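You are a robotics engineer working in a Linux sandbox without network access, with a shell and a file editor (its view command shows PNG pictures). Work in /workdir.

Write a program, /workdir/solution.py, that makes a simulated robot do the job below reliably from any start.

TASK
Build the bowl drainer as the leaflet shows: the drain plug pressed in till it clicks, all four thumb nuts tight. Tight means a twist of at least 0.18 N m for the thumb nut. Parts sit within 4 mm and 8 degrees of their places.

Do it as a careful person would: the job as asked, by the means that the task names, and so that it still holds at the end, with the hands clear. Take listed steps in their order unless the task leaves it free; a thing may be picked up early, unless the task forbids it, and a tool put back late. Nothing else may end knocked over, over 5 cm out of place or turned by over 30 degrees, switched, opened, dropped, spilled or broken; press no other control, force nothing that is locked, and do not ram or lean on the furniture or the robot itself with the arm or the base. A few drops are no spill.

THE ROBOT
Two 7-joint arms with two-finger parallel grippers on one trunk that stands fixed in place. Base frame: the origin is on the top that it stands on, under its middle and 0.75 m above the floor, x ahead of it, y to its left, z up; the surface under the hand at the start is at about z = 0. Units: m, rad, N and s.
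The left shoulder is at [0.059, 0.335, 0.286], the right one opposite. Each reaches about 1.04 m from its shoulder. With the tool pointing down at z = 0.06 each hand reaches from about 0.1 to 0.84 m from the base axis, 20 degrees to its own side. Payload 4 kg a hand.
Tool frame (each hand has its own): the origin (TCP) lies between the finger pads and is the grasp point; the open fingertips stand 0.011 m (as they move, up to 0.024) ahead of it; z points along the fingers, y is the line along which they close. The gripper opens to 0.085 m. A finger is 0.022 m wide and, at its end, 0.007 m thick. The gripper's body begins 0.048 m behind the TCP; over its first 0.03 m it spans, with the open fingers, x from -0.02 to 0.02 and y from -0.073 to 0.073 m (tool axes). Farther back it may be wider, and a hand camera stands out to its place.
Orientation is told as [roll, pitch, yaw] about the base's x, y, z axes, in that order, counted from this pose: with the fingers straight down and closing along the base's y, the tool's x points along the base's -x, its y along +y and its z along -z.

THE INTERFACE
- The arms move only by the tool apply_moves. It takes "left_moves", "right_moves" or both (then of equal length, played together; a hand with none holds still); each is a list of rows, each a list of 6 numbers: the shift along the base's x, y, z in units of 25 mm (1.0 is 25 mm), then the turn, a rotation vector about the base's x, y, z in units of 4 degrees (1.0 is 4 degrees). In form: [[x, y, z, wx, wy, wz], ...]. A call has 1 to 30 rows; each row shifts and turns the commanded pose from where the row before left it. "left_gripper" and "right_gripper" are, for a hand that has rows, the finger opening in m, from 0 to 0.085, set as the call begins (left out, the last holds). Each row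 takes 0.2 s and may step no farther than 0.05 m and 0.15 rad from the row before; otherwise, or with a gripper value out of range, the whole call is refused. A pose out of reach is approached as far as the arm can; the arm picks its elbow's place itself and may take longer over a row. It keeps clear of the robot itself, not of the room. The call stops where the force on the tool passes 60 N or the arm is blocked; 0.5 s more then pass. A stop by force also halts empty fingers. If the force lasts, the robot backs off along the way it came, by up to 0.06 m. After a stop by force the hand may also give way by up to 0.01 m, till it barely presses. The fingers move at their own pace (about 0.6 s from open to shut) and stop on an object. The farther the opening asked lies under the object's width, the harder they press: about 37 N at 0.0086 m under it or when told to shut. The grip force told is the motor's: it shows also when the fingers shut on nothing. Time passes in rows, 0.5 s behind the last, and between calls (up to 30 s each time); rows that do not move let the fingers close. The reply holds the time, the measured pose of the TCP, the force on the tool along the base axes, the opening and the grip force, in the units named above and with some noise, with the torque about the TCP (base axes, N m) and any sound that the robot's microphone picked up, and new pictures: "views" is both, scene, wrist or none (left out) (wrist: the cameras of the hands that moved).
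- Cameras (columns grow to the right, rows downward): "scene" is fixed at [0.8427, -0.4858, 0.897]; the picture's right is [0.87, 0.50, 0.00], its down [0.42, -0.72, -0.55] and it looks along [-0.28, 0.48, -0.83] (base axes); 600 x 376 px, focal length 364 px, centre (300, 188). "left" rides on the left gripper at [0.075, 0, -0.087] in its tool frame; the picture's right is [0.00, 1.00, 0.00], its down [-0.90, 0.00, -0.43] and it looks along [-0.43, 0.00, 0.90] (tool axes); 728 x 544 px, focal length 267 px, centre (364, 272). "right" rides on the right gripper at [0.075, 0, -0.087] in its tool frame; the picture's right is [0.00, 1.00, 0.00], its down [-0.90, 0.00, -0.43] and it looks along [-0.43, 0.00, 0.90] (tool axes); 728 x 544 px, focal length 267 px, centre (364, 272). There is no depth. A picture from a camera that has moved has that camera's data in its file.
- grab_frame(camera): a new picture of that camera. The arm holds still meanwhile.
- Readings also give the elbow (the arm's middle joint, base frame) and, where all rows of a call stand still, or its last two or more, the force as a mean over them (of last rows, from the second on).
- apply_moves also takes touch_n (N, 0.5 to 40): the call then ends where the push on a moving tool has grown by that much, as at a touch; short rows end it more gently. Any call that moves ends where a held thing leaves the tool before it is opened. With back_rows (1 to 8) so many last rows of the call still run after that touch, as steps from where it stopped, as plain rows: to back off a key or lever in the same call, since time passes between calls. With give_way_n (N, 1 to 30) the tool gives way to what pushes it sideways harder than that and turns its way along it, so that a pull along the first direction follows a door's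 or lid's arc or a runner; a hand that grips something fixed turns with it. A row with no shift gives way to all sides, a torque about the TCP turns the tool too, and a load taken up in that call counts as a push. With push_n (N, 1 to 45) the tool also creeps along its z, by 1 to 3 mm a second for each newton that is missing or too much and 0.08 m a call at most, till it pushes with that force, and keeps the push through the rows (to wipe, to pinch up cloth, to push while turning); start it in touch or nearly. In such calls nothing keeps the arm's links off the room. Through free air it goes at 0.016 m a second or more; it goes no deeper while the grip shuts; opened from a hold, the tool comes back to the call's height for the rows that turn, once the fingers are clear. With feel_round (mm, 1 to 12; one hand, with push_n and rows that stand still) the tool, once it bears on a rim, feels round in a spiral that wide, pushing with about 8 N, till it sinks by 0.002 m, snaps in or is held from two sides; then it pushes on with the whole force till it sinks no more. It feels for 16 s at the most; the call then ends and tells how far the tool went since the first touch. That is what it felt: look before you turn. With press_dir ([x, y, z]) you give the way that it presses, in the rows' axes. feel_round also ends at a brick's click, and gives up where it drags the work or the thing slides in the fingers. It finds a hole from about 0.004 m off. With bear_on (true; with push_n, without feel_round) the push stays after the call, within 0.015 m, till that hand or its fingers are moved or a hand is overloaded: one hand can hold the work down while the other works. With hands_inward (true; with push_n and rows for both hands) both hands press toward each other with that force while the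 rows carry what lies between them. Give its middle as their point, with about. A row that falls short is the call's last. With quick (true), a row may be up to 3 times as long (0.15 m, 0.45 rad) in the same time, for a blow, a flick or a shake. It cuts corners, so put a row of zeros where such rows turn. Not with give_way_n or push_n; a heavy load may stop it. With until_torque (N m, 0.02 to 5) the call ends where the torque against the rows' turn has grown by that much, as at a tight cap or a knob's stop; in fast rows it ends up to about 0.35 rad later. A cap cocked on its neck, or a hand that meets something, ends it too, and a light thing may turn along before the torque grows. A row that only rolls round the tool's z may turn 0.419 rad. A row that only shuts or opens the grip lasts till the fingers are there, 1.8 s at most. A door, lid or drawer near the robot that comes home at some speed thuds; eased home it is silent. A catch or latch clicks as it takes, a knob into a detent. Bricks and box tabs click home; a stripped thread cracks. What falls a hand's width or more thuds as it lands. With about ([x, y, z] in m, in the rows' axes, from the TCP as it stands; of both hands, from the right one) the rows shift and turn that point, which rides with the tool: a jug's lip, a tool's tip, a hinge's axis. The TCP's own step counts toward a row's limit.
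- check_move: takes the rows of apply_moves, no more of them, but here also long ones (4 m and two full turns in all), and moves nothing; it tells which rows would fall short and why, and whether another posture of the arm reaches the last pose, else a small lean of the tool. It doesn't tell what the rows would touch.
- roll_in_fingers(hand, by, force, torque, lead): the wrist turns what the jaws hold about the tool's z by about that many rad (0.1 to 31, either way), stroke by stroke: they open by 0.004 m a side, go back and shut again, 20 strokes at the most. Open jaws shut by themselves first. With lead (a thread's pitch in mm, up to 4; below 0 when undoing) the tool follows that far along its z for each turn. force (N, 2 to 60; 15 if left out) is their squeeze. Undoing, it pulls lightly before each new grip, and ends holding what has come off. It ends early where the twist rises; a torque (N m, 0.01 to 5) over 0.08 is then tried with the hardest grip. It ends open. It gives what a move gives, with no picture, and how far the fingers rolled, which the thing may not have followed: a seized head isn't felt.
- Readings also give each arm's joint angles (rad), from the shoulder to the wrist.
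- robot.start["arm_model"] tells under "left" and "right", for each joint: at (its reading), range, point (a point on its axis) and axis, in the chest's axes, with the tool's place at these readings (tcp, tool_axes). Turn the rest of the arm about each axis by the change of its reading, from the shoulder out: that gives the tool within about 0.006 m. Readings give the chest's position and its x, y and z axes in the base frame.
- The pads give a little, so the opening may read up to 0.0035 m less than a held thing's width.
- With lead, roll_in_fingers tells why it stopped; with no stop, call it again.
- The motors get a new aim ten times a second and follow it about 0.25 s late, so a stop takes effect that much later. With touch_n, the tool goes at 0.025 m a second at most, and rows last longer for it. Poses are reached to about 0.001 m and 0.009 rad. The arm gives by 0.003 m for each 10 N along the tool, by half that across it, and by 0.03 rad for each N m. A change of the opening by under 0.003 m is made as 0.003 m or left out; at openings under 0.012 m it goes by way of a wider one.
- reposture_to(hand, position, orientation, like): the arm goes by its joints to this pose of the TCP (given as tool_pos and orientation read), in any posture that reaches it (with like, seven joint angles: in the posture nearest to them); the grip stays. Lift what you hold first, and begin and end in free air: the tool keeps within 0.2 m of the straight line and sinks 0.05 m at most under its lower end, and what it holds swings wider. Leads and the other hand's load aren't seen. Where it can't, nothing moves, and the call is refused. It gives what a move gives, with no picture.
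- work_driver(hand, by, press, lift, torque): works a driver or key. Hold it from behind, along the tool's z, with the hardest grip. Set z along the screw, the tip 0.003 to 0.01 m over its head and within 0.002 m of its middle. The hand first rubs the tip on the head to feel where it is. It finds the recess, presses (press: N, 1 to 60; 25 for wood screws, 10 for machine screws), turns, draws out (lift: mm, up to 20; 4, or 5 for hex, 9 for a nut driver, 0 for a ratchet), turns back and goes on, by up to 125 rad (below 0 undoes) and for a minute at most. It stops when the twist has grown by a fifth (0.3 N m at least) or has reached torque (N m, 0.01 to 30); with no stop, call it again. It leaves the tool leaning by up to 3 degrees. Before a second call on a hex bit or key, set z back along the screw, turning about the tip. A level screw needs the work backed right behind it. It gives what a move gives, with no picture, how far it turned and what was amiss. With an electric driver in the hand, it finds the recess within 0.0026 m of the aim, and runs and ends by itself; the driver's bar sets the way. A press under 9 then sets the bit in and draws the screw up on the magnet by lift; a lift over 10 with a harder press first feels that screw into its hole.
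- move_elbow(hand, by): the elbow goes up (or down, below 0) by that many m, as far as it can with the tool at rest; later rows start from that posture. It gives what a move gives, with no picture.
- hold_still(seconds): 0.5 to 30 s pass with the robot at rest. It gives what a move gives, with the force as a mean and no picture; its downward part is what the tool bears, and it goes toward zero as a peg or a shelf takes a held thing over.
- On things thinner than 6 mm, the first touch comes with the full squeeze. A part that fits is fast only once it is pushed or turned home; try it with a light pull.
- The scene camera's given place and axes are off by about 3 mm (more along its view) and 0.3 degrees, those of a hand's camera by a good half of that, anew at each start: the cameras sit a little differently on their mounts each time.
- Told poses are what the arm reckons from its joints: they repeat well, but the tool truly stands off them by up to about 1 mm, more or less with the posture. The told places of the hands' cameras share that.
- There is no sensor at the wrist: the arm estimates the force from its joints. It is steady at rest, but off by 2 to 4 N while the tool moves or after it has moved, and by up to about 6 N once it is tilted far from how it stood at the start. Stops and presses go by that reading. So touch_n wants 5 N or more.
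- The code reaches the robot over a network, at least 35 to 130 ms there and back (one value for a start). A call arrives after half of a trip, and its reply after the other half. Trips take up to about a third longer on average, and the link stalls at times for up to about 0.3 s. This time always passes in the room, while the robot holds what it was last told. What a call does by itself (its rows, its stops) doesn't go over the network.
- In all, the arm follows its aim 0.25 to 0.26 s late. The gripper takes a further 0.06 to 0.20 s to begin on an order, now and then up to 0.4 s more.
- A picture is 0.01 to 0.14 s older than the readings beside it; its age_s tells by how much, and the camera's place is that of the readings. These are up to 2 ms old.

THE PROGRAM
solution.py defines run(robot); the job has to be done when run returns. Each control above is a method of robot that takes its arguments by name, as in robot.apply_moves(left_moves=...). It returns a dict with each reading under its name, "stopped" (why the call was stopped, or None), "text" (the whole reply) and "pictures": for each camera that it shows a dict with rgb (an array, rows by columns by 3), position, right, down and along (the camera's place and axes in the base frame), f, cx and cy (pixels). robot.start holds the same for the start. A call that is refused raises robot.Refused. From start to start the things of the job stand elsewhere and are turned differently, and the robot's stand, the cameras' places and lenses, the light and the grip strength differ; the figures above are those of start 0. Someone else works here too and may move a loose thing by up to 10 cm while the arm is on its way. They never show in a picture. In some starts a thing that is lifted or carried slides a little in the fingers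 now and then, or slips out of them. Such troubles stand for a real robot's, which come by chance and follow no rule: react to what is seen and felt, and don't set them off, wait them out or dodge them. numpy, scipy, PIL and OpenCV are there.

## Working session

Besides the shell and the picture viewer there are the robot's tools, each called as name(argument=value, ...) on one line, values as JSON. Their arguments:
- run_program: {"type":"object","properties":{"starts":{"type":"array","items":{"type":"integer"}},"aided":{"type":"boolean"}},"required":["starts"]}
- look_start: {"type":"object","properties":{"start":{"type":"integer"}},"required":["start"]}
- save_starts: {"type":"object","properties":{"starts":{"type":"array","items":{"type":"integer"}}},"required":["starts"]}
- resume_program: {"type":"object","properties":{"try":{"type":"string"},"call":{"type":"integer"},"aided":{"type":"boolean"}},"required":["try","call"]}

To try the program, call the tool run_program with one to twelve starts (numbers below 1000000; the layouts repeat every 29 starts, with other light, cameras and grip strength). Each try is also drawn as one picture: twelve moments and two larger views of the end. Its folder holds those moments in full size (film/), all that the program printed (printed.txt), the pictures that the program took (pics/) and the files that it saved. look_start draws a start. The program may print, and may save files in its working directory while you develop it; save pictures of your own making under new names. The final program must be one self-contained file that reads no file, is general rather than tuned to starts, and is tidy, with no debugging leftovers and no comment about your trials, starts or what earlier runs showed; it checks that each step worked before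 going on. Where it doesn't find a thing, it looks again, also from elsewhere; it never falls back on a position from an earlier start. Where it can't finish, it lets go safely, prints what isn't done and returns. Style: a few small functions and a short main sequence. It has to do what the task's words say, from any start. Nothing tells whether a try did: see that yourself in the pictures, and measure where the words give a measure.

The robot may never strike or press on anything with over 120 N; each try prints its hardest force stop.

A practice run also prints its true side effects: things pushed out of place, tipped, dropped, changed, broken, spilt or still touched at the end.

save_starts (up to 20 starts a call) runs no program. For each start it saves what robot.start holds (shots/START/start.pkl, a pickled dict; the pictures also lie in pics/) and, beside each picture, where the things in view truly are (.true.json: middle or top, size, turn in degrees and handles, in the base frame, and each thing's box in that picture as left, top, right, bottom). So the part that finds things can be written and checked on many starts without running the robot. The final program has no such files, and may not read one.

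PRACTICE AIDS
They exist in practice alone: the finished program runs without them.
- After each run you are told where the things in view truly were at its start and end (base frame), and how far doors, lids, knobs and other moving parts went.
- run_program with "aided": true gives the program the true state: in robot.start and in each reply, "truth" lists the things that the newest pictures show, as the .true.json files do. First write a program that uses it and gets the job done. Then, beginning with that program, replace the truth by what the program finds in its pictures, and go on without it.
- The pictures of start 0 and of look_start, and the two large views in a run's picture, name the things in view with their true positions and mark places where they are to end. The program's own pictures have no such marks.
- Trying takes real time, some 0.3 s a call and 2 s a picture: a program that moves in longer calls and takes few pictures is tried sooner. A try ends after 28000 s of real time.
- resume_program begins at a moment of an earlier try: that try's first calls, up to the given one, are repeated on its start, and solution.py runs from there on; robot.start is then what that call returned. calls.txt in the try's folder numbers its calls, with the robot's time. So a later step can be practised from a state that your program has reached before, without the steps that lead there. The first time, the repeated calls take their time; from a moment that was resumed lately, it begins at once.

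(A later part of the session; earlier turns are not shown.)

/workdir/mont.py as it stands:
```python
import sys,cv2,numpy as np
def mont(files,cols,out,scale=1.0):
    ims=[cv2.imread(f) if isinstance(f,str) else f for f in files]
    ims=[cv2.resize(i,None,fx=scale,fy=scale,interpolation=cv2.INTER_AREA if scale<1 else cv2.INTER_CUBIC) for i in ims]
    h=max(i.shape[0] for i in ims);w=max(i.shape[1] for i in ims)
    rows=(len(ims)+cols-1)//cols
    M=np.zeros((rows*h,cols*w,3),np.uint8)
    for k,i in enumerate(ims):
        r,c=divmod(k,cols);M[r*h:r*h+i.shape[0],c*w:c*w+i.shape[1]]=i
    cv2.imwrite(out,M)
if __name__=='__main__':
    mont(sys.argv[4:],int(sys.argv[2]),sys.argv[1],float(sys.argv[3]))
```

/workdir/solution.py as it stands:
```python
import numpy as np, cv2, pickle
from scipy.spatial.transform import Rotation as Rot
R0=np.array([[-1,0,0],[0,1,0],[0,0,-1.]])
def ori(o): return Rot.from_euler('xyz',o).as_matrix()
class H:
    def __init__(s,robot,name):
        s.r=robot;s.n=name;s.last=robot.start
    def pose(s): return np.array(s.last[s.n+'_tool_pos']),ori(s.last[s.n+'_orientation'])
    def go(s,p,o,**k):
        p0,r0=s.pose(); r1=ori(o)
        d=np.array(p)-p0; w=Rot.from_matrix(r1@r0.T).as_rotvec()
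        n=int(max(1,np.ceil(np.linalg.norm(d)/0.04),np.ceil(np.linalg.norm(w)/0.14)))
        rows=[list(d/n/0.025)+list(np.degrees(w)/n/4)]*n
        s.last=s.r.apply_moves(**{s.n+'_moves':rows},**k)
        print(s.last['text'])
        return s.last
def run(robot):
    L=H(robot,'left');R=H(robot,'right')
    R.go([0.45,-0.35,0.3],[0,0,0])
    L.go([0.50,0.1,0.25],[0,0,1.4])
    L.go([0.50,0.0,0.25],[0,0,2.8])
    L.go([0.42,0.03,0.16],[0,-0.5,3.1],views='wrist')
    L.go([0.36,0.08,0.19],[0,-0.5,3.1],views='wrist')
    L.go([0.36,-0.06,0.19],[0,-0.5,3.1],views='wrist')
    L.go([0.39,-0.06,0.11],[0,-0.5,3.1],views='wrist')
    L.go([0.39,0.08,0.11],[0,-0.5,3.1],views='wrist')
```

run_program(starts=[1], aided=true)

```text
start 1: the program ran to its end; ended at 14 s after 8 calls; force stops 0; side effects: none; picture: runs/003_start1/film.png
truly, at the start (base frame, m): drip tray middle [0.462, 0.0, 0.021], turned 90.0 degrees; wire hoop middle [0.417, 0.205, 0.04], turned 86.0 degrees; wire hoop middle [0.417, 0.255, 0.04], turned 90.0 degrees; wire hoop middle [0.417, 0.305, 0.04], turned 94.0 degrees; rack leg middle [0.572, -0.333, 0.013], turned -84.0 degrees; rack leg middle [0.622, -0.333, 0.013], turned -84.0 degrees; rack leg middle [0.594, -0.128, 0.013], turned -84.0 degrees; rack leg middle [0.642, -0.128, 0.013], turned -84.0 degrees; wire shelf middle [0.43, -0.375, 0.012], turned 100.0 degrees; side rail middle [0.594, 0.07, 0.013], turned 178.0 degrees; side rail middle [0.629, 0.065, 0.013], turned -3.0 degrees; spoon holder middle [0.562, 0.205, 0.041], turned -86.0 degrees; cross divider middle [0.574, 0.347, 0.048], turned -91.0 degrees; drain plug middle [0.502, 0.39, 0.017], turned 90.0 degrees; thumb nut middle [0.688, 0.254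, 0.011], turned 126.0 degrees; thumb nut middle [0.575, 0.433, 0.014], turned -45.0 degrees
truly, at the end (base frame, m): drip tray middle [0.445, -0.051, 0.021], turned 90.0 degrees; wire hoop middle [0.417, 0.205, 0.04], turned 86.0 degrees; wire hoop middle [0.417, 0.255, 0.04], turned 90.0 degrees; wire hoop middle [0.417, 0.305, 0.04], turned 94.0 degrees; rack leg middle [0.572, -0.333, 0.013], turned -82.0 degrees; rack leg middle [0.622, -0.333, 0.013], turned -82.0 degrees; rack leg middle [0.594, -0.128, 0.013], turned -82.0 degrees; rack leg middle [0.642, -0.128, 0.013], turned -82.0 degrees; wire shelf middle [0.43, -0.375, 0.012], turned 100.0 degrees; side rail middle [0.594, 0.07, 0.013], turned 178.0 degrees; side rail middle [0.629, 0.065, 0.013], turned -3.0 degrees; spoon holder middle [0.562, 0.205, 0.041], turned -86.0 degrees; cross divider middle [0.574, 0.347, 0.048], turned -91.0 degrees; drain plug middle [0.502, 0.39, 0.017], turned 90.0 degrees; thumb nut middle [0.688, 0.254, 0.011], turned 126.0 degrees; thumb nut middle [0.575, 0.433, 0.014], turned -45.0 degrees
 about the tool's z of: [4.712, -3.316]
chest position: [0.0001, 0.0, 0.2859]
chest axes: [[1.0, 0.0001, 0.0], [-0.0001, 1.0, 0.0], [0.0, 0.0, 1.0]]
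time_s: 11.3
left_tool_pos: [0.3596, -0.0602, 0.1896]
left_orientation: [-0.002, -0.499, 3.096]
left_force: [1.9, -0.4, 0.0]
left_moment: [-0.12, 0.07, -0.11]
left_finger_gap: 0.0851
left_finger_force: 0.0
left_joint angles: [0.693, 0.815, -0.065, 1.129, -0.265, 1.592, -0.654]
left_elbow: [0.2989, 0.139, 0.575]
right_tool_pos: [0.4498, -0.3502, 0.3]
right_orientation: [0.0, -0.002, 0.0]
right_force: [1.5, -0.1, -1.0]
right_moment: [-0.13, 0.36, -0.02]
right_finger_gap: 0.0851
right_finger_force: 0.2
right_joint angles: [-0.918, 0.518, -1.339, 1.616, 0.51, 1.415, 2.669]
right_elbow: [0.1749, -0.4972, 0.6551]
left joints allow a turn about the tool's z of: [4.538, -2.793]
chest position: [0.0001, 0.0, 0.2859]
chest axes: [[1.0, -0.0001, 0.0], [0.0001, 1.0, 0.0], [0.0, 0.0, 1.0]]
time_s: 12.5
left_tool_pos: [0.3901, -0.0595, 0.1106]
left_orientation: [0.002, -0.503, 3.104]
left_force: [2.0, 0.5, 0.7]
left_moment: [-0.26, 0.13, -0.13]
left_finger_gap: 0.0851
left_finger_force: 0.1
left_joint angles: [0.661, 0.956, -0.058, 1.105, -0.257, 1.489, -0.592]
left_elbow: [0.334, 0.123, 0.5289]
right_tool_pos: [0.4498, -0.3501, 0.3001]
right_orientation: [0.0, -0.002, 0.0]
right_force: [1.2, 0.0, -0.9]
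right_moment: [-0.14, 0.32, -0.03]
right_finger_gap: 0.0851
right_finger_force: 0.0
right_joint angles: [-0.918, 0.517, -1.339, 1.616, 0.51, 1.415, 2.669]
right_elbow: [0.1749, -0.4972, 0.6551]
left joints allow a turn about the tool's z of: [4.363, -2.793]
chest position: [0.0001, 0.0, 0.2859]
chest axes: [[1.0, 0.0, 0.0], [0.0, 1.0, 0.0], [0.0, 0.0, 1.0]]
time_s: 13.9
left_tool_pos: [0.3909, 0.0806, 0.1099]
left_orientation: [0.003, -0.499, 3.103]
left_force: [2.2, -1.0, -0.2]
left_moment: [-0.03, 0.3, -0.04]
left_finger_gap: 0.0851
left_finger_force: 0.2
left_joint angles: [0.464, 0.794, -0.038, 1.466, -0.194, 1.339, -0.368]
left_elbow: [0.3309, 0.201, 0.5811]
right_tool_pos: [0.4498, -0.3501, 0.3]
right_orientation: [0.002, -0.002, 0.0]
right_force: [1.4, -0.1, -1.0]
right_moment: [-0.12, 0.35, -0.02]
right_finger_gap: 0.0851
right_finger_force: 0.1
right_joint angles: [-0.918, 0.518, -1.339, 1.616, 0.51, 1.415, 2.669]
right_elbow: [0.1751, -0.4969, 0.6539]
left joints allow a turn about the tool's z of: [4.538, -3.491]
chest position: [0.0001, 0.0, 0.2859]
chest axes: [[1.0, 0.0, 0.0], [0.0, 1.0, 0.0], [0.0, 0.0, 1.0]]
```

```bash
cd /workdir; ls runs/003_start1 runs/003_start1/pics; cat runs/003_start1/calls.txt; P=runs/003_start1/pics; python - <<'E'
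import cv2,glob
from mont import mont
fs=sorted(glob.glob('runs/003_start1/pics/*left.png'))[1:]
mont([cv2.imread(f)[:400] for f in fs[:4]],2,'v/a.png',1.0)
E
```

```text
runs/003_start1:
calls.txt
film
film.png
pics
printed.txt
solution.py

runs/003_start1/pics:
000_left.json
000_left.png
000_right.json
000_right.png
000_scene.json
000_scene.png
005_left.json
005_left.png
006_left.json
006_left.png
007_left.json
007_left.png
008_left.json
008_left.png
010_left.json
010_left.png
1 1.2 s apply_moves
2 4.0 s apply_moves
3 6.8 s apply_moves
4 8.4 s apply_moves
5 9.7 s apply_moves
6 11.3 s apply_moves
7 12.5 s apply_moves
8 13.9 s apply_moves
```

View /workdir/v/a.png

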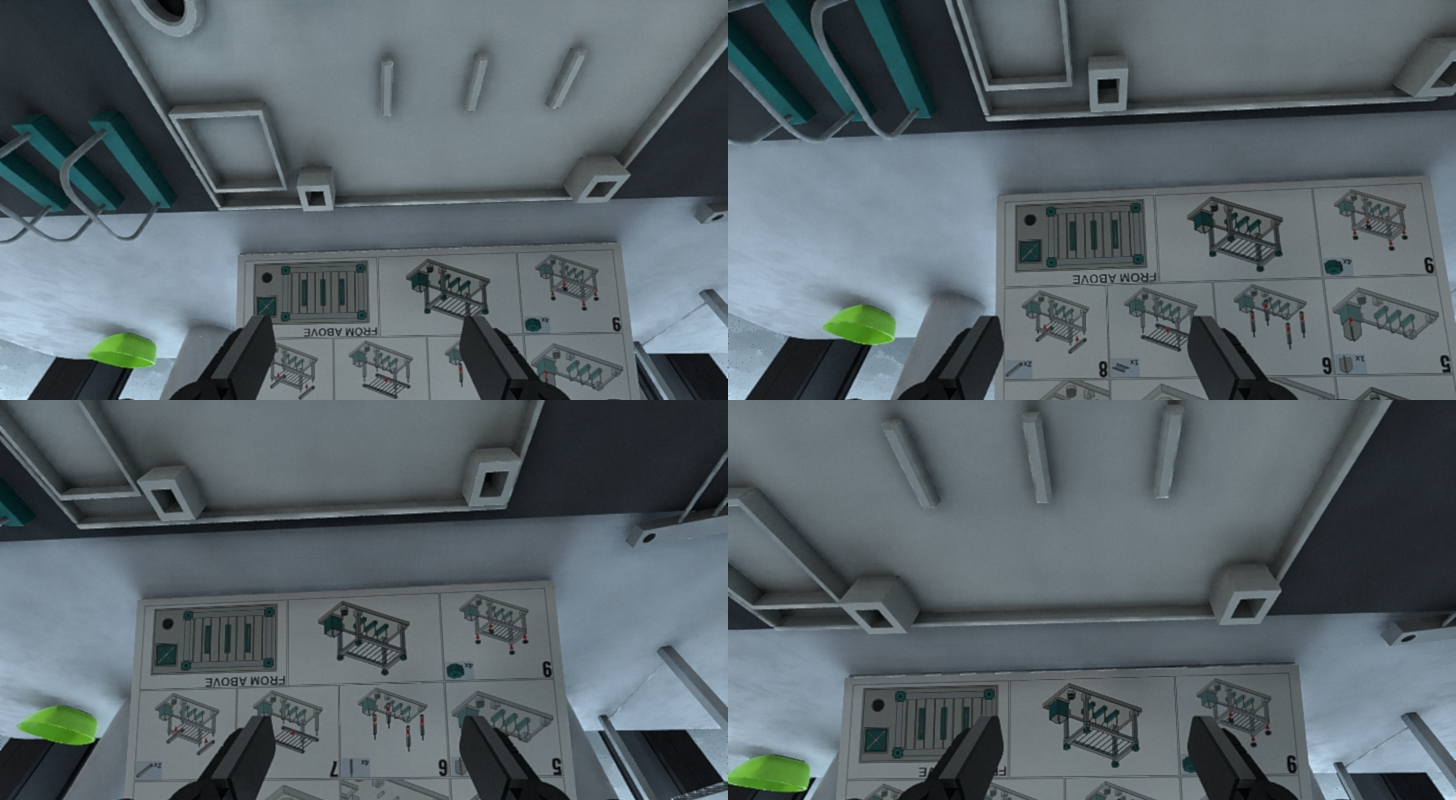

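```bash
cd /workdir; python - <<'E'
s=open('solution.py').read()
s=s[:s.index('def run')].replace("        print(s.last['text'])\n","        print(s.last['stopped'],s.pose()[0],s.last[s.n+'_orientation'])\n")+'''def run(robot):
    L=H(robot,'left');R=H(robot,'right')
    R.go([0.45,-0.35,0.3],[0,0,0])
    L.go([0.45,0.1,0.25],[0,0.6,0])
    L.go([0.38,0.0,0.16],[0,1.1,0],views='wrist')
    L.go([0.29,0.08,0.19],[0,1.1,0],views='wrist')
    L.go([0.29,-0.07,0.19],[0,1.1,0],views='wrist')
    L.go([0.33,-0.07,0.11],[0,1.1,0],views='wrist')
    L.go([0.33,0.08,0.11],[0,1.1,0],views='wrist')
'''
open('solution.py','w').write(s)
E
```

```text
(no output)
```

run_program(starts=[1])

```text
start 1: the program ran to its end; ended at 11 s after 7 calls; force stops 0; side effects: none; picture: runs/004_start1/film.png
truly, at the start (base frame, m): drip tray middle [0.462, 0.0, 0.021], turned 90.0 degrees; wire hoop middle [0.417, 0.205, 0.04], turned 86.0 degrees; wire hoop middle [0.417, 0.255, 0.04], turned 90.0 degrees; wire hoop middle [0.417, 0.305, 0.04], turned 94.0 degrees; rack leg middle [0.572, -0.333, 0.013], turned -84.0 degrees; rack leg middle [0.622, -0.333, 0.013], turned -84.0 degrees; rack leg middle [0.594, -0.128, 0.013], turned -84.0 degrees; rack leg middle [0.642, -0.128, 0.013], turned -84.0 degrees; wire shelf middle [0.43, -0.375, 0.012], turned 100.0 degrees; side rail middle [0.594, 0.07, 0.013], turned 178.0 degrees; side rail middle [0.629, 0.065, 0.013], turned -3.0 degrees; spoon holder middle [0.562, 0.205, 0.041], turned -86.0 degrees; cross divider middle [0.574, 0.347, 0.048], turned -91.0 degrees; drain plug middle [0.502, 0.39, 0.017], turned 90.0 degrees; thumb nut middle [0.688, 0.254, 0.011], turned 126.0 degrees; thumb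 nut middle [0.575, 0.433, 0.014], turned -45.0 degrees
truly, at the end (base frame, m): drip tray middle [0.462, 0.0, 0.021], turned 90.0 degrees; wire hoop middle [0.417, 0.205, 0.04], turned 86.0 degrees; wire hoop middle [0.417, 0.255, 0.04], turned 90.0 degrees; wire hoop middle [0.417, 0.305, 0.04], turned 94.0 degrees; rack leg middle [0.572, -0.333, 0.013], turned -84.0 degrees; rack leg middle [0.622, -0.333, 0.013], turned -84.0 degrees; rack leg middle [0.594, -0.128, 0.013], turned -84.0 degrees; rack leg middle [0.642, -0.128, 0.013], turned -84.0 degrees; wire shelf middle [0.43, -0.375, 0.012], turned 100.0 degrees; side rail middle [0.594, 0.07, 0.013], turned 178.0 degrees; side rail middle [0.629, 0.065, 0.013], turned -3.0 degrees; spoon holder middle [0.562, 0.205, 0.041], turned -86.0 degrees; cross divider middle [0.574, 0.347, 0.048], turned -91.0 degrees; drain plug middle [0.502, 0.39, 0.017], turned 90.0 degrees; thumb nut middle [0.688, 0.254, 0.011], turned 126.0 degrees; thumb nut middle [0.575, 0.433, 0.014], turned -45.0 degrees
None [ 0.4494 -0.3504  0.3005] [0.003, -0.005, 0.002]
None [0.4498 0.1001 0.2503] [0.0, 0.597, 0.002]
None [ 0.3806 -0.0006  0.1599] [-0.005, 1.099, -0.009]
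None [0.2895 0.081  0.1899] [-0.005, 1.103, -0.003]
None [ 0.2909 -0.0696  0.1907] [0.0, 1.107, 0.0]
None [ 0.3292 -0.0699  0.1097] [0.0, 1.098, 0.0]
None [0.3303 0.0788 0.1087] [0.004, 1.096, 0.002]
```

```bash
cd /workdir; python - <<'E'
import cv2,glob
from mont import mont
fs=sorted(glob.glob('runs/004_start1/pics/*left.png'))[1:]
mont([cv2.imread(f)[:380] for f in fs[1:]],2,'v/a.png',1.3)
E
```

```text
(no output)
```

View /workdir/v/a.png

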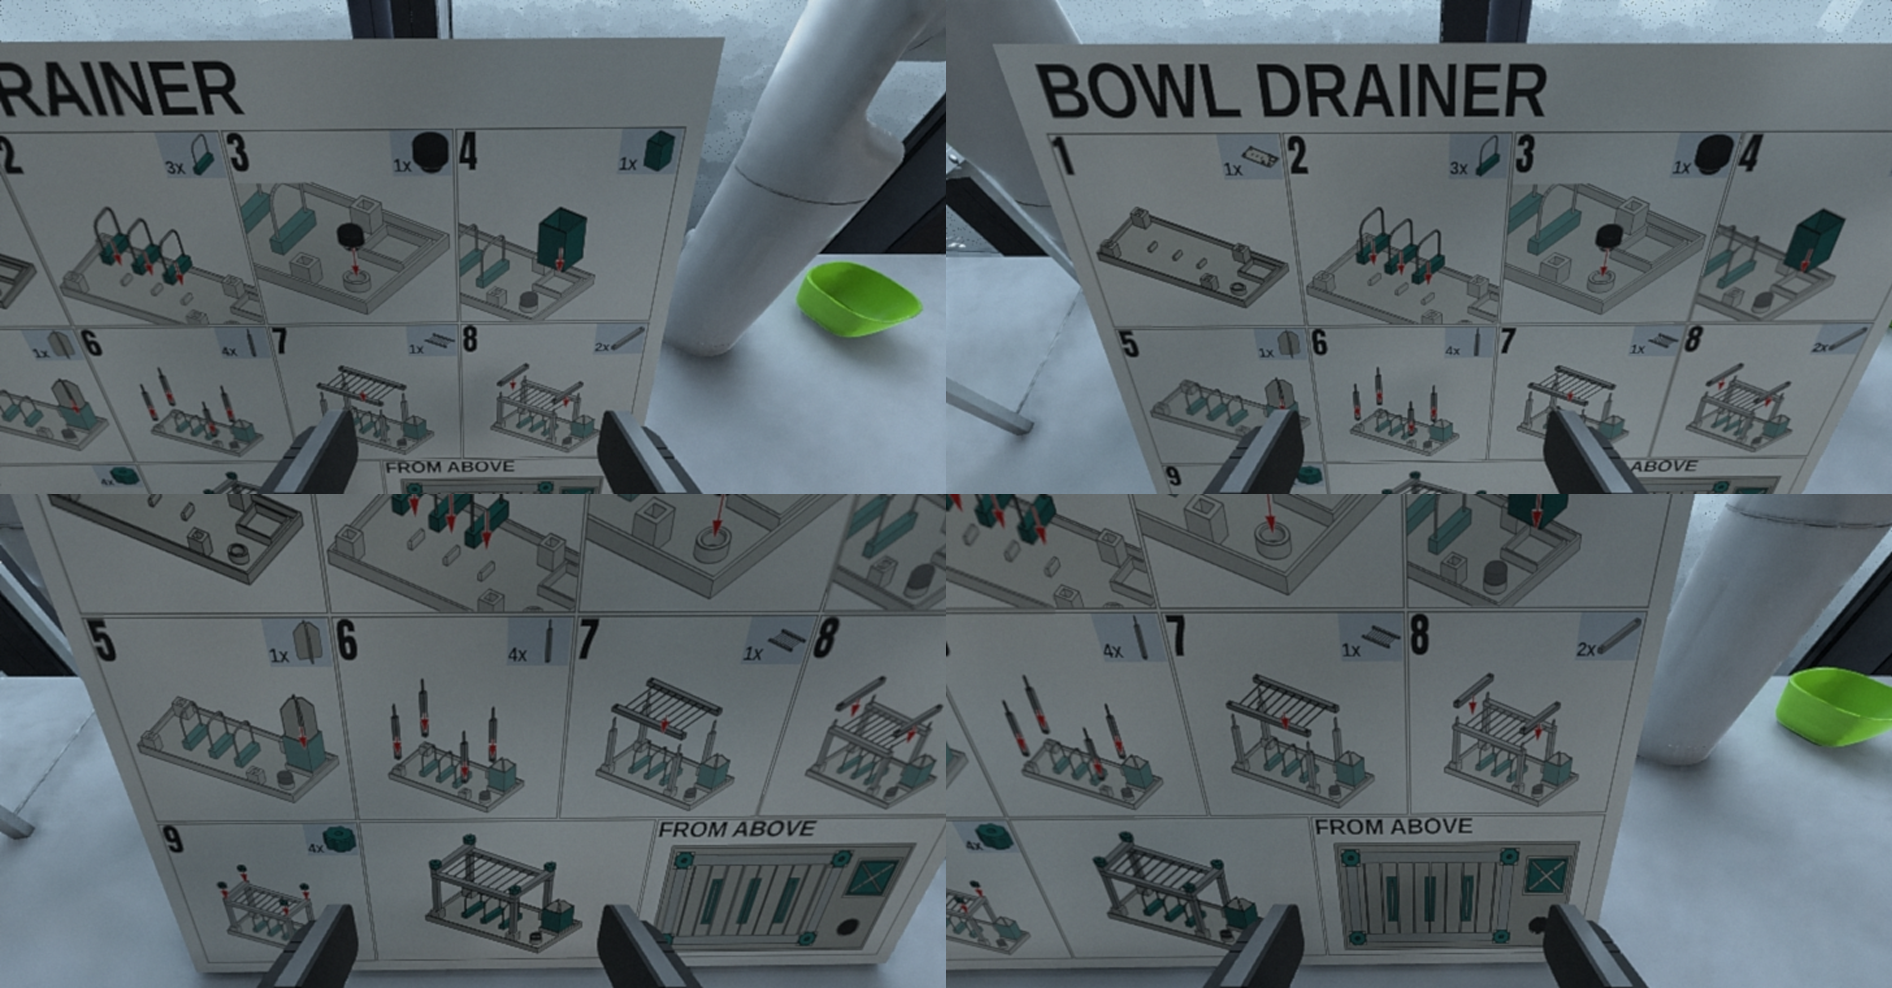

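```bash
cd /workdir; python - <<'E'
s=open('solution.py').read()
s=s[:s.index('def run')].replace("        print(s.last['stopped'],s.pose()[0],s.last[s.n+'_orientation'])\n","        print(s.last['stopped'],s.pose()[0],s.last[s.n+'_orientation'],[t['centre'] for t in s.last.get('truth',[]) if t['name']=='drip tray'])\n")+'''def run(robot):
    L=H(robot,'left');R=H(robot,'right')
    V=dict(views='wrist')
    R.go([0.45,-0.31,0.12],[0,0.44,0],**V)
    R.go([0.40,-0.40,0.05],[0,0,0],**V)
    R.go([0.52,-0.22,0.05],[0,0,0],**V)
    R.go([0.61,-0.28,0.05],[0,0,0],**V)
    R.go([0.61,-0.38,0.05],[0,0,0],**V)
    R.go([0.61,-0.20,0.06],[0,0,1.57],**V)
    R.go([0.61,-0.10,0.06],[0,-0.3,1.57],**V)
    R.go([0.45,-0.35,0.3],[0,0,0])
    L.go([0.50,0.0,0.15],[0,0.44,0],**V)
    L.go([0.42,-0.12,0.07],[0,0,0],**V)
    L.go([0.48,-0.03,0.07],[0,0,0],**V)
    L.go([0.45,0.10,0.09],[0,0,0],**V)
    L.go([0.53,0.09,0.07],[0,0,0],**V)
    L.go([0.60,0.07,0.05],[0,0,0],**V)
    L.go([0.67,0.10,0.045],[0,0,0],**V)
    L.go([0.60,0.07,0.13],[0,0,0])
    L.go([0.43,0.255,0.12],[0,0,0],**V)
    L.go([0.42,0.22,0.12],[0,0,1.57],**V)
    L.go([0.42,0.17,0.11],[0,-0.5,1.57],**V)
    L.go([0.54,0.26,0.13],[0,0.3,0],**V)
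    L.go([0.52,0.28,0.13],[0,0,-0.7],**V)
    L.go([0.53,0.38,0.13],[0,0,-1.57])
    L.go([0.54,0.385,0.05],[0,0,-1.57],**V)
    L.go([0.54,0.42,0.06],[0,-0.5,-1.57],**V)
    L.go([0.54,0.42,0.2],[0,0,-1.57],left_gripper=0.0,**V)
'''
open('solution.py','w').write(s)
E
```

```text
(no output)
```

run_program(starts=[0], aided=true)

```text
start 0: the program ran to its end; ended at 41 s after 25 calls; force stops 0; side effects: none; picture: runs/005_start0/film.png
truly, at the start (base frame, m): drip tray middle [0.462, 0.0, 0.021], turned 90.0 degrees; wire hoop middle [0.417, 0.205, 0.04], turned 86.0 degrees; wire hoop middle [0.417, 0.255, 0.04], turned 90.0 degrees; wire hoop middle [0.417, 0.305, 0.04], turned 94.0 degrees; rack leg middle [0.572, -0.333, 0.013], turned -85.0 degrees; rack leg middle [0.622, -0.333, 0.013], turned -85.0 degrees; rack leg middle [0.594, -0.128, 0.013], turned -85.0 degrees; rack leg middle [0.642, -0.128, 0.013], turned -85.0 degrees; wire shelf middle [0.452, -0.31, 0.012], turned 92.0 degrees; side rail middle [0.594, 0.07, 0.013], turned 178.0 degrees; side rail middle [0.678, 0.309, 0.013], turned -177.0 degrees; spoon holder middle [0.527, 0.23, 0.041], turned 96.0 degrees; cross divider middle [0.513, 0.298, 0.048], turned 8.0 degrees; drain plug middle [0.533, 0.378, 0.017], turned 3.0 degrees; thumb nut middle [0.663, 0.099, 0.014], turned -57.0 degrees; thumb nut middle [0.581, 0.35, 0.014], turned 109.0 degrees
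truly, at the end (base frame, m): drip tray middle [0.462, 0.0, 0.021], turned 90.0 degrees; wire hoop middle [0.417, 0.205, 0.04], turned 86.0 degrees; wire hoop middle [0.417, 0.255, 0.04], turned 90.0 degrees; wire hoop middle [0.417, 0.305, 0.04], turned 94.0 degrees; rack leg middle [0.572, -0.333, 0.013], turned -85.0 degrees; rack leg middle [0.622, -0.333, 0.013], turned -85.0 degrees; rack leg middle [0.594, -0.128, 0.013], turned -85.0 degrees; rack leg middle [0.642, -0.128, 0.013], turned -85.0 degrees; wire shelf middle [0.452, -0.31, 0.012], turned 92.0 degrees; side rail middle [0.594, 0.07, 0.013], turned 178.0 degrees; side rail middle [0.678, 0.309, 0.013], turned -177.0 degrees; spoon holder middle [0.527, 0.23, 0.041], turned 96.0 degrees; cross divider middle [0.513, 0.298, 0.048], turned 8.0 degrees; drain plug middle [0.533, 0.378, 0.017], turned 3.0 degrees; thumb nut middle [0.663, 0.099, 0.014], turned -57.0 degrees; thumb nut middle [0.581, 0.35, 0.014], turned 109.0 degrees
None [ 0.4503 -0.3109  0.1205] [0.002, 0.444, 0.0] [[0.462, 0.0, 0.021]]
None [ 0.4004 -0.3994  0.0496] [-0.001, -0.007, 0.002] [[0.462, 0.0, 0.021]]
None [ 0.5197 -0.2208  0.0504] [0.002, 0.002, -0.002] [[0.462, 0.0, 0.021]]
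None [ 0.6099 -0.279   0.05  ] [-0.004, 0.0, 0.0] [[0.462, 0.0, 0.021]]
None [ 0.6102 -0.3807  0.05  ] [0.0, 0.0, 0.0] [[0.462, 0.0, 0.021]]
None [ 0.6099 -0.2802  0.0551] [0.002, 0.0, 0.862] [[0.462, 0.0, 0.021]]
None [ 0.6092 -0.2789  0.0555] [0.0, 0.002, 0.871] [[0.462, 0.0, 0.021]]
None [ 0.4497 -0.3495  0.3004] [-0.002, -0.003, 0.0] [[0.462, 0.0, 0.021]]
None [ 4.989e-01 -3.000e-04  1.491e-01] [0.003, 0.44, 0.003] [[0.462, 0.0, 0.021]]
None [ 0.4213 -0.1189  0.0708] [0.002, -0.002, -0.007] [[0.462, 0.0, 0.021]]
None [ 0.4796 -0.0309  0.0701] [-0.003, 0.001, -0.001] [[0.462, 0.0, 0.021]]
None [0.4497 0.1005 0.0902] [-0.002, -0.002, 0.0] [[0.462, 0.0, 0.021]]
None [0.5307 0.0897 0.0695] [0.0, 0.003, 0.001] [[0.462, 0.0, 0.021]]
None [0.5999 0.0697 0.05  ] [0.0, 0.003, 0.0] [[0.462, 0.0, 0.021]]
None [0.6703 0.1014 0.045 ] [-0.002, 0.003, 0.0] [[0.462, 0.0, 0.021]]
None [0.5994 0.0691 0.1301] [0.003, -0.012, 0.002] [[0.462, 0.0, 0.021]]
None [0.431  0.2551 0.121 ] [-0.003, 0.002, 0.002] [[0.462, 0.0, 0.021]]
None [0.42   0.2199 0.1192] [0.005, 0.005, 1.571] [[0.462, 0.0, 0.021]]
None [0.4196 0.1703 0.1098] [-0.005, -0.5, 1.574] [[0.462, 0.0, 0.021]]
None [0.5411 0.26   0.1311] [-0.002, 0.299, -0.003] [[0.462, 0.0, 0.021]]
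None [0.5199 0.28   0.1297] [0.005, -0.004, -0.707] [[0.462, 0.0, 0.021]]
None [0.5222 0.32   0.1293] [0.002, 0.0, -1.047] [[0.462, 0.0, 0.021]]
None [0.5215 0.3209 0.1293] [0.002, 0.002, -1.056] [[0.462, 0.0, 0.021]]
None [0.521  0.3218 0.1283] [0.002, 0.002, -1.056] [[0.462, 0.0, 0.021]]
None [0.5203 0.3227 0.1294] [0.002, 0.002, -1.056] [[0.462, 0.0, 0.021]]
```

```bash
cd /workdir; ls runs/005_start0/pics/*.png | xargs -n1 basename | tr '\n' ' '; python - <<'E'
import cv2,glob
from mont import mont
fs=sorted(glob.glob('runs/005_start0/pics/*right.png'))[1:]
mont([cv2.imread(f)[:400] for f in fs[:6]],2,'v/a.png',1.0)
fs=sorted(glob.glob('runs/005_start0/pics/*left.png'))[1:]
mont([cv2.imread(f)[:400] for f in fs[:6]],2,'v/b.png',1.0)
mont([cv2.imread(f)[:400] for f in fs[6:12]],2,'v/c.png',1.0)
E
```

```text
000_left.png 000_right.png 000_scene.png 001_right.png 002_right.png 003_right.png 005_right.png 006_right.png 007_right.png 009_right.png 011_left.png 013_left.png 014_left.png 015_left.png 016_left.png 018_left.png 019_left.png 021_left.png 023_left.png 024_left.png 025_left.png 027_left.png 029_left.png 030_left.png 032_left.png 
```

View /workdir/v/a.png

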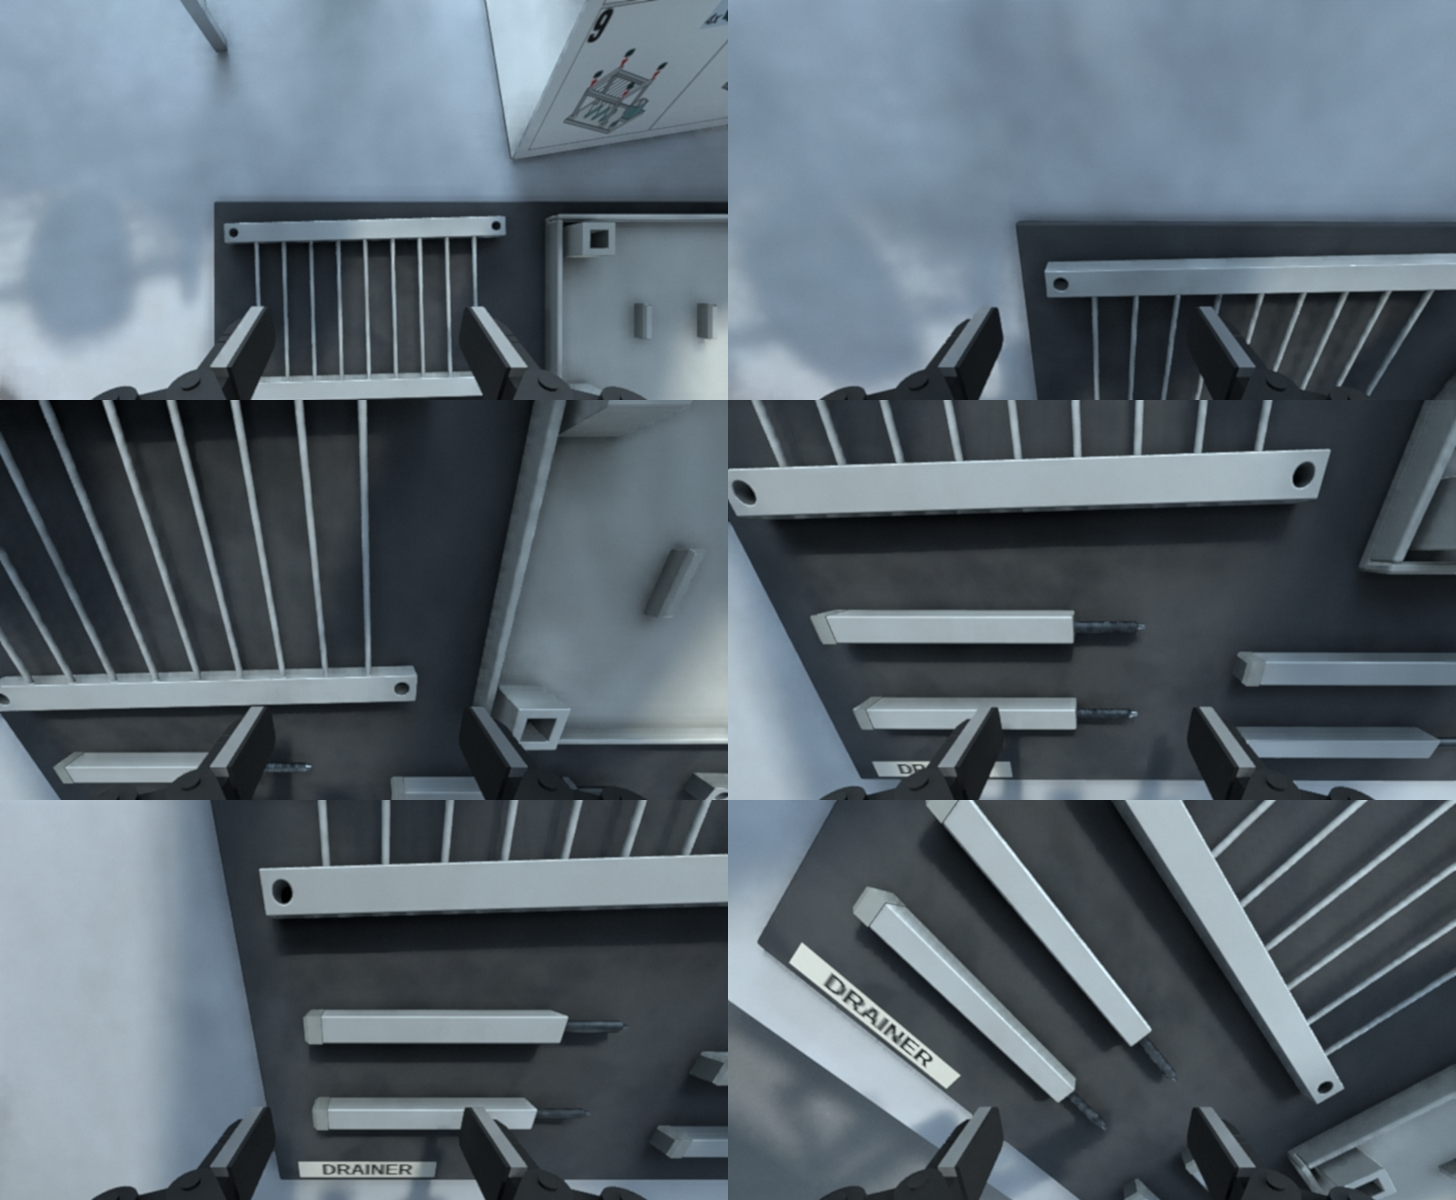

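View /workdir/v/b.png

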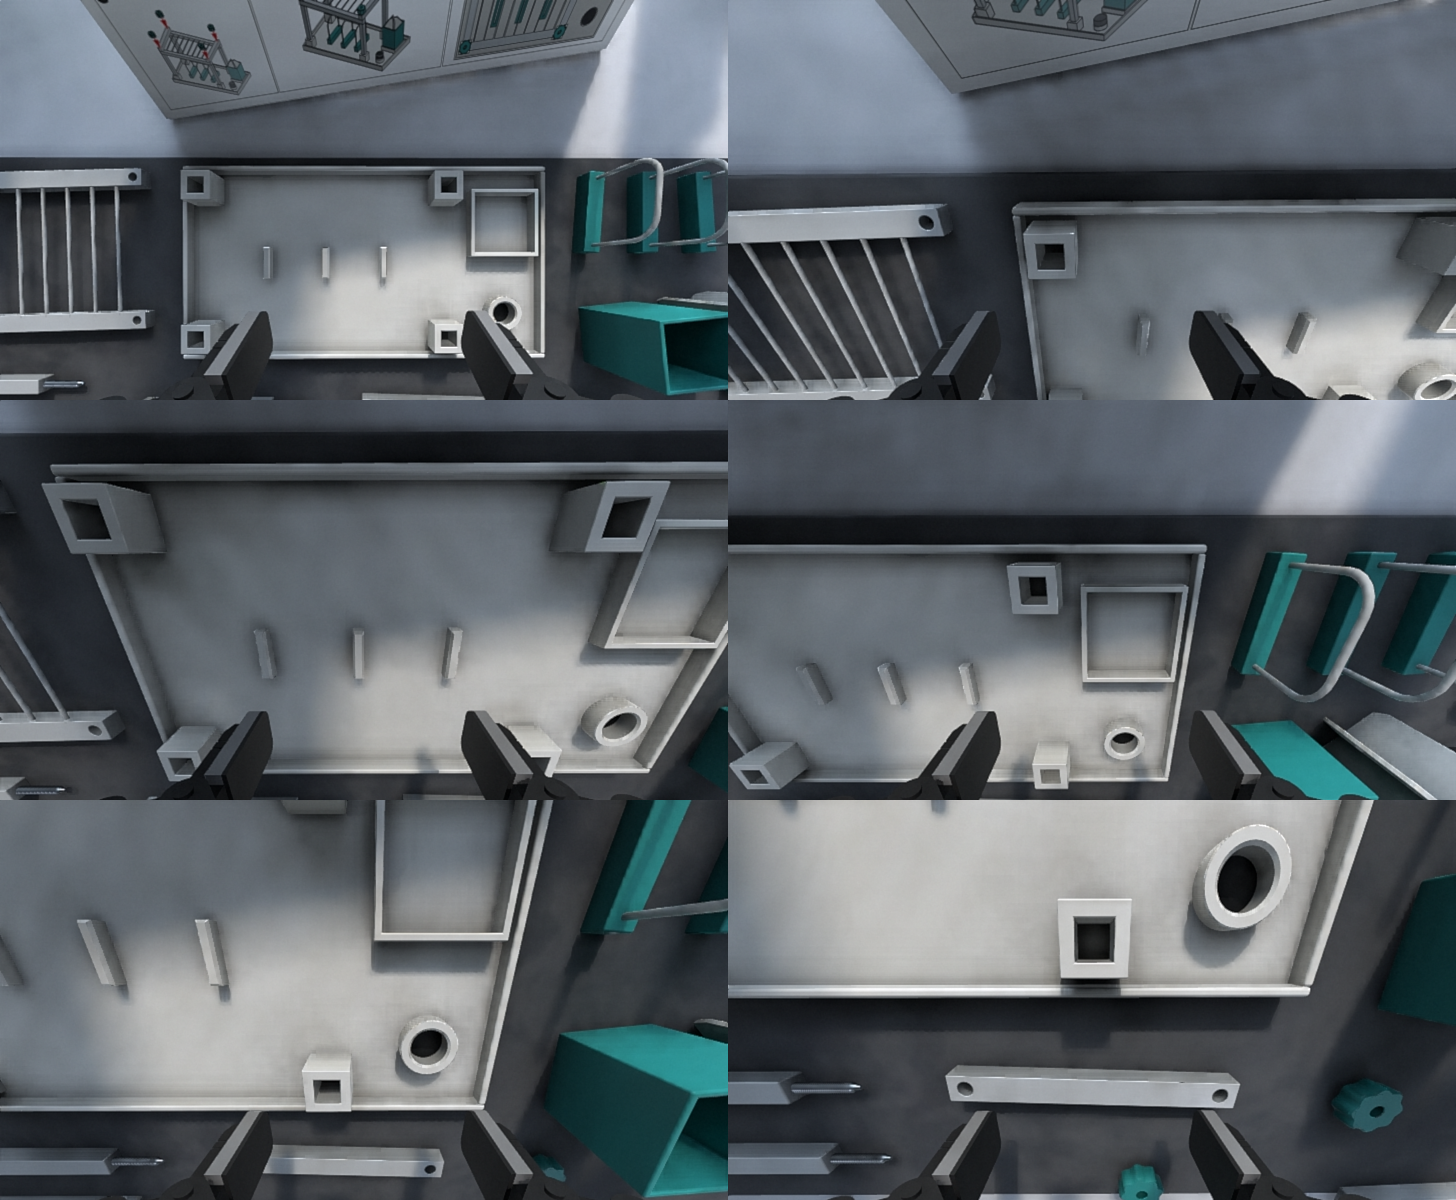

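View /workdir/v/c.png

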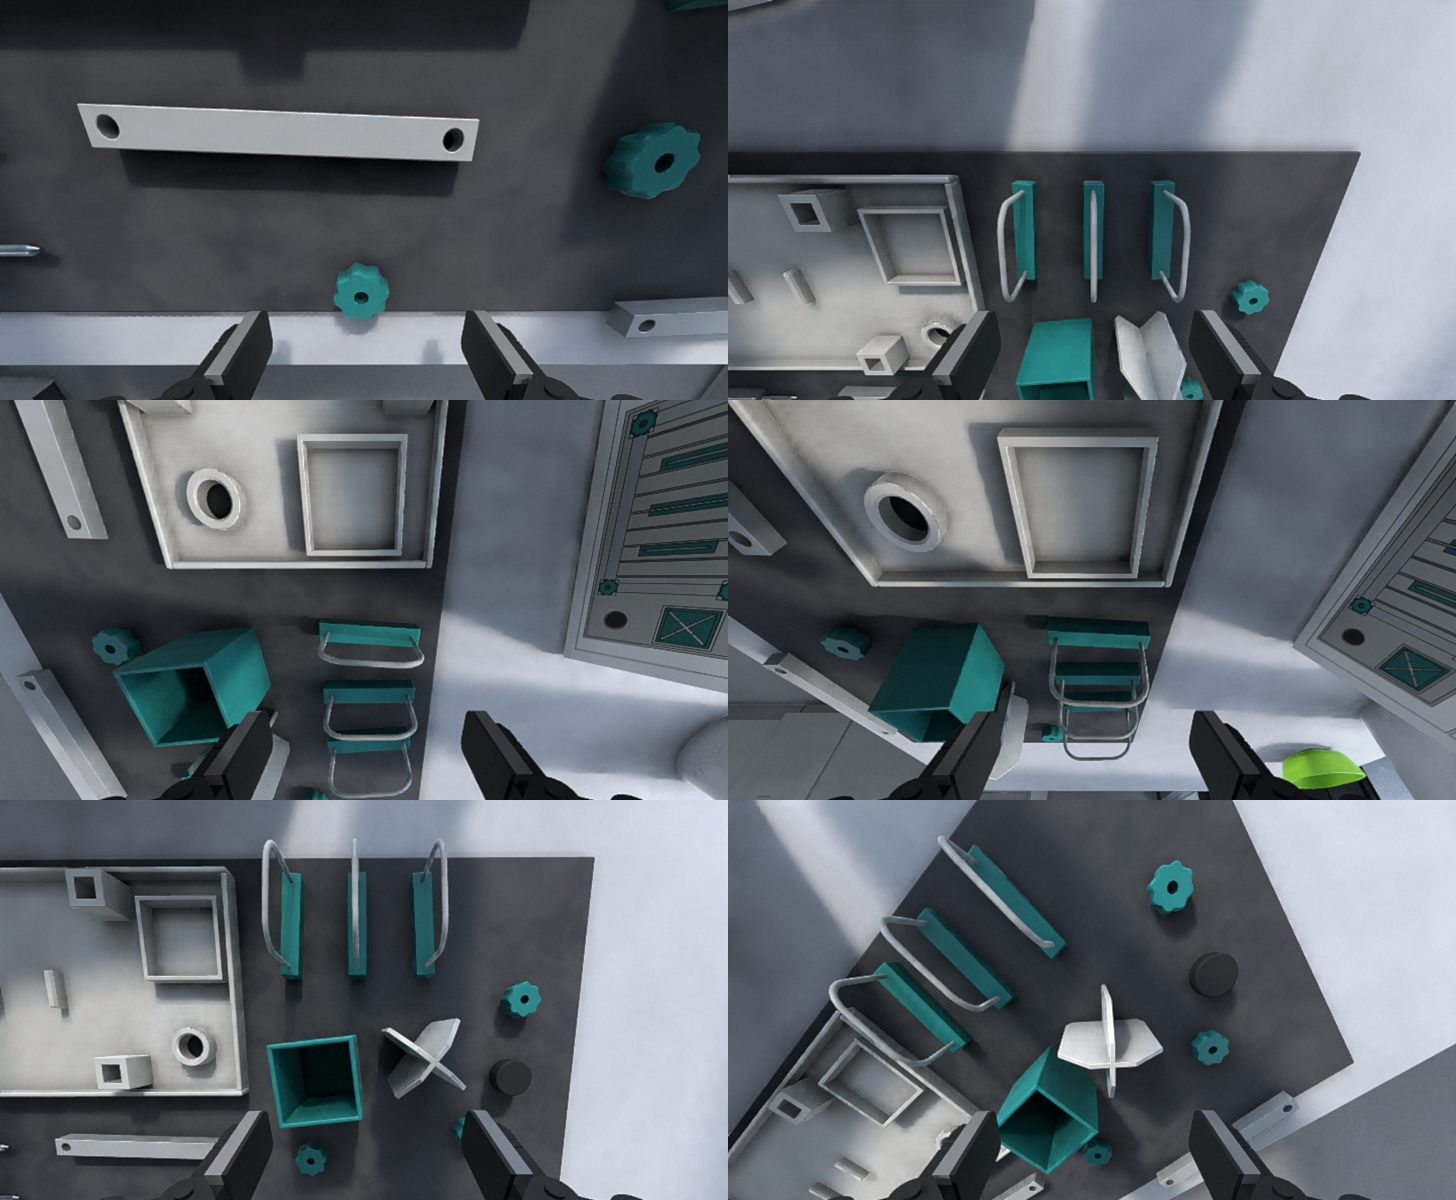

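```bash
cd /workdir; python - <<'E'
import json,pickle,numpy as np
for s in range(29):
    T={}
    for c in ['scene','left','right']:
        for t in json.load(open(f'/workdir/shots/{s}/pics/000_{c}.true.json'))['things']:
            T[(t['name'],tuple(t['centre']))]=t
    st=pickle.load(open(f'shots/{s}/start.pkl','rb'))
    tr=[t for t in T.values() if t['name']=='drip tray'][0]
    a=np.radians(tr['yaw']);R=np.array([[np.cos(a),np.sin(a)],[-np.sin(a),np.cos(a)]])
    out=[]
    for k,t in sorted(T.items()):
        if (t['tilt'] not in(0,) and t['name']!='rack leg') or t['foot_top_z'][0]!=0.006:
            out.append(f"{t['name'].split()[1]} t{t['tilt']} z{t['foot_top_z'][0]}")
    loc=np.array([R@(np.array(t['centre'][:2])-tr['centre'][:2]) for t in T.values()])
    print(s,tr['yaw'],'f',[round(st['pictures'][c]['f']) for c in('scene','left','right')],np.round(st['left_tool_pos'],2),np.round(st['right_tool_pos'],2),round(st['left_orientation'][2],1),loc.min(0).round(2),loc.max(0).round(2),out)
E
```

```text
0 90.0 f [364, 267, 267] [0.42 0.18 0.33] [ 0.44 -0.15  0.25] 0.0 [-0.33 -0.22] [0.38 0.05] []
1 90.0 f [516, 267, 267] [0.44 0.14 0.3 ] [ 0.49 -0.24  0.27] 0.0 [-0.38 -0.23] [0.43 0.05] ['nut t43 z-0.007']
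2 90.0 f [516, 267, 267] [0.44 0.14 0.26] [ 0.43 -0.17  0.27] 0.0 [-0.36 -0.23] [0.45 0.05] ['holder t10 z0.0', 'nut t8 z-0.001']
3 135.0 f [354, 267, 267] [0.45 0.1  0.3 ] [ 0.38 -0.27  0.35] 0.0 [-0.33 -0.24] [0.42 0.05] ['divider t13 z-0.001']
4 135.0 f [419, 267, 267] [0.44 0.14 0.28] [ 0.48 -0.26  0.26] -0.0 [-0.33 -0.23] [0.45 0.04] ['rail t0 z0.0', 'nut t30 z-0.003']
5 90.0 f [375, 267, 267] [0.43 0.16 0.32] [ 0.43 -0.17  0.32] 0.0 [-0.33 -0.23] [0.47 0.05] ['plug t94 z-0.003', 'holder t9 z0.0', 'nut t39 z-0.005']
6 90.0 f [391, 267, 267] [0.44 0.13 0.33] [ 0.48 -0.26  0.34] 0.0 [-0.33 -0.25] [0.46 0.05] ['plug t94 z-0.007', 'holder t9 z0.0', 'nut t90 z-0.004']
7 90.0 f [348, 267, 267] [0.43 0.17 0.33] [ 0.41 -0.21  0.35] 0.0 [-0.33 -0.22] [0.45 0.05] ['rail t19 z0.0', 'nut t42 z-0.005']
8 135.0 f [516, 267, 267] [0.54 0.06 0.35] [ 0.43 -0.34  0.32] 0.0 [-0.33 -0.22] [0.36 0.05] ['rail t10 z0.0']
9 91.0 f [405, 267, 267] [0.52 0.29 0.3 ] [ 0.44 -0.15  0.28] 0.0 [-0.33 -0.23] [0.43 0.04] ['nut t43 z-0.005']
10 90.0 f [391, 267, 267] [0.43 0.15 0.34] [ 0.42 -0.18  0.32] 0.0 [-0.39 -0.23] [0.43 0.05] ['nut t90 z-0.006']
11 90.0 f [516, 267, 267] [0.48 0.26 0.25] [ 0.44 -0.13  0.3 ] 0.0 [-0.38 -0.23] [0.41 0.05] ['holder t8 z0.0']
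12 135.0 f [516, 267, 267] [0.45 0.07 0.24] [ 0.35 -0.29  0.34] 0.0 [-0.33 -0.23] [0.34 0.05] ['holder t11 z0.0']
13 90.0 f [421, 267, 267] [0.45 0.1  0.31] [ 0.47 -0.27  0.3 ] 0.0 [-0.33 -0.21] [0.45 0.05] ['nut t45 z-0.005']
14 135.0 f [488, 267, 267] [0.54 0.06 0.29] [ 0.5  -0.41  0.3 ] 0.0 [-0.36 -0.21] [0.44 0.05] []
15 135.0 f [516, 267, 267] [0.45 0.08 0.34] [ 0.47 -0.43  0.29] 0.0 [-0.33 -0.24] [0.45 0.05] ['plug t94 z-0.003']
16 135.0 f [516, 267, 267] [0.44 0.12 0.33] [ 0.46 -0.3   0.3 ] 0.0 [-0.33 -0.23] [0.45 0.05] ['divider t14 z-0.001', 'nut t47 z-0.007']
17 135.0 f [430, 267, 267] [0.54 0.08 0.31] [ 0.46 -0.38  0.34] -0.0 [-0.33 -0.23] [0.46 0.05] ['plug t94 z-0.003', 'nut t36 z-0.006']
18 90.0 f [385, 267, 267] [0.42 0.2  0.33] [ 0.42 -0.2   0.33] 0.0 [-0.33 -0.24] [0.41 0.05] ['plug t94 z-0.003']
19 90.0 f [442, 267, 267] [0.42 0.19 0.3 ] [ 0.48 -0.26  0.29] 0.0 [-0.33 -0.23] [0.44 0.05] ['nut t42 z-0.005']
20 90.0 f [516, 267, 267] [0.43 0.15 0.24] [ 0.43 -0.17  0.35] 0.0 [-0.38 -0.24] [0.49 0.05] ['divider t90 z0.0', 'plug t94 z-0.003']
21 90.0 f [516, 267, 267] [0.4  0.22 0.34] [ 0.44 -0.15  0.33] 0.0 [-0.37 -0.18] [0.45 0.05] ['nut t31 z-0.005']
22 90.0 f [404, 267, 267] [0.41 0.21 0.35] [ 0.43 -0.17  0.33] 0.0 [-0.37 -0.2 ] [0.43 0.05] []
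23 135.0 f [516, 267, 267] [0.44 0.14 0.34] [ 0.41 -0.2   0.27] 0.0 [-0.33 -0.22] [0.41 0.04] []
24 135.0 f [418, 267, 267] [0.43 0.15 0.29] [ 0.47 -0.27  0.35] 0.0 [-0.33 -0.24] [0.41 0.04] ['divider t17 z-0.001', 'plug t94 z-0.007', 'holder t10 z0.0', 'nut t40 z-0.005']
25 135.0 f [353, 267, 267] [0.45 0.1  0.31] [ 0.48 -0.34  0.27] 0.0 [-0.33 -0.23] [0.42 0.05] ['nut t31 z-0.005']
26 90.0 f [392, 267, 267] [0.44 0.14 0.25] [ 0.43 -0.15  0.35] 0.0 [-0.33 -0.21] [0.44 0.05] []
27 135.0 f [490, 267, 267] [0.43 0.16 0.33] [ 0.47 -0.28  0.32] 0.0 [-0.33 -0.24] [0.47 0.05] ['divider t14 z-0.001', 'plug t94 z-0.003']
28 135.0 f [444, 267, 267] [0.44 0.13 0.29] [ 0.45 -0.36  0.26] 0.0 [-0.33 -0.21] [0.39 0.05] []
```

```bash
cd /workdir; stat -c '%y %n' shots/0 shots/19 shots/28 mont.py runs/* runs/*/solution.py solution.py v/*
```

```text
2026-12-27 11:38:55.431180532 +0000 shots/0
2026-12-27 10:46:32.171072201 +0000 shots/19
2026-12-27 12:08:14.451241155 +0000 shots/28
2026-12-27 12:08:30.063241693 +0000 mont.py
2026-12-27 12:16:07.111257445 +0000 runs/003_start1
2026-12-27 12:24:20.375274445 +0000 runs/004_start1
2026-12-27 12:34:45.031295973 +0000 runs/005_start0
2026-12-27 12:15:18.715521028 +0000 runs/003_start1/solution.py
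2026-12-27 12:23:19.651267252 +0000 runs/004_start1/solution.py
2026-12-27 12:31:42.907496658 +0000 runs/005_start0/solution.py
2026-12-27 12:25:49.396903597 +0000 solution.py
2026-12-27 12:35:17.167297081 +0000 v/a.png
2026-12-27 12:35:17.459297091 +0000 v/b.png
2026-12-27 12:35:17.751297101 +0000 v/c.png
```

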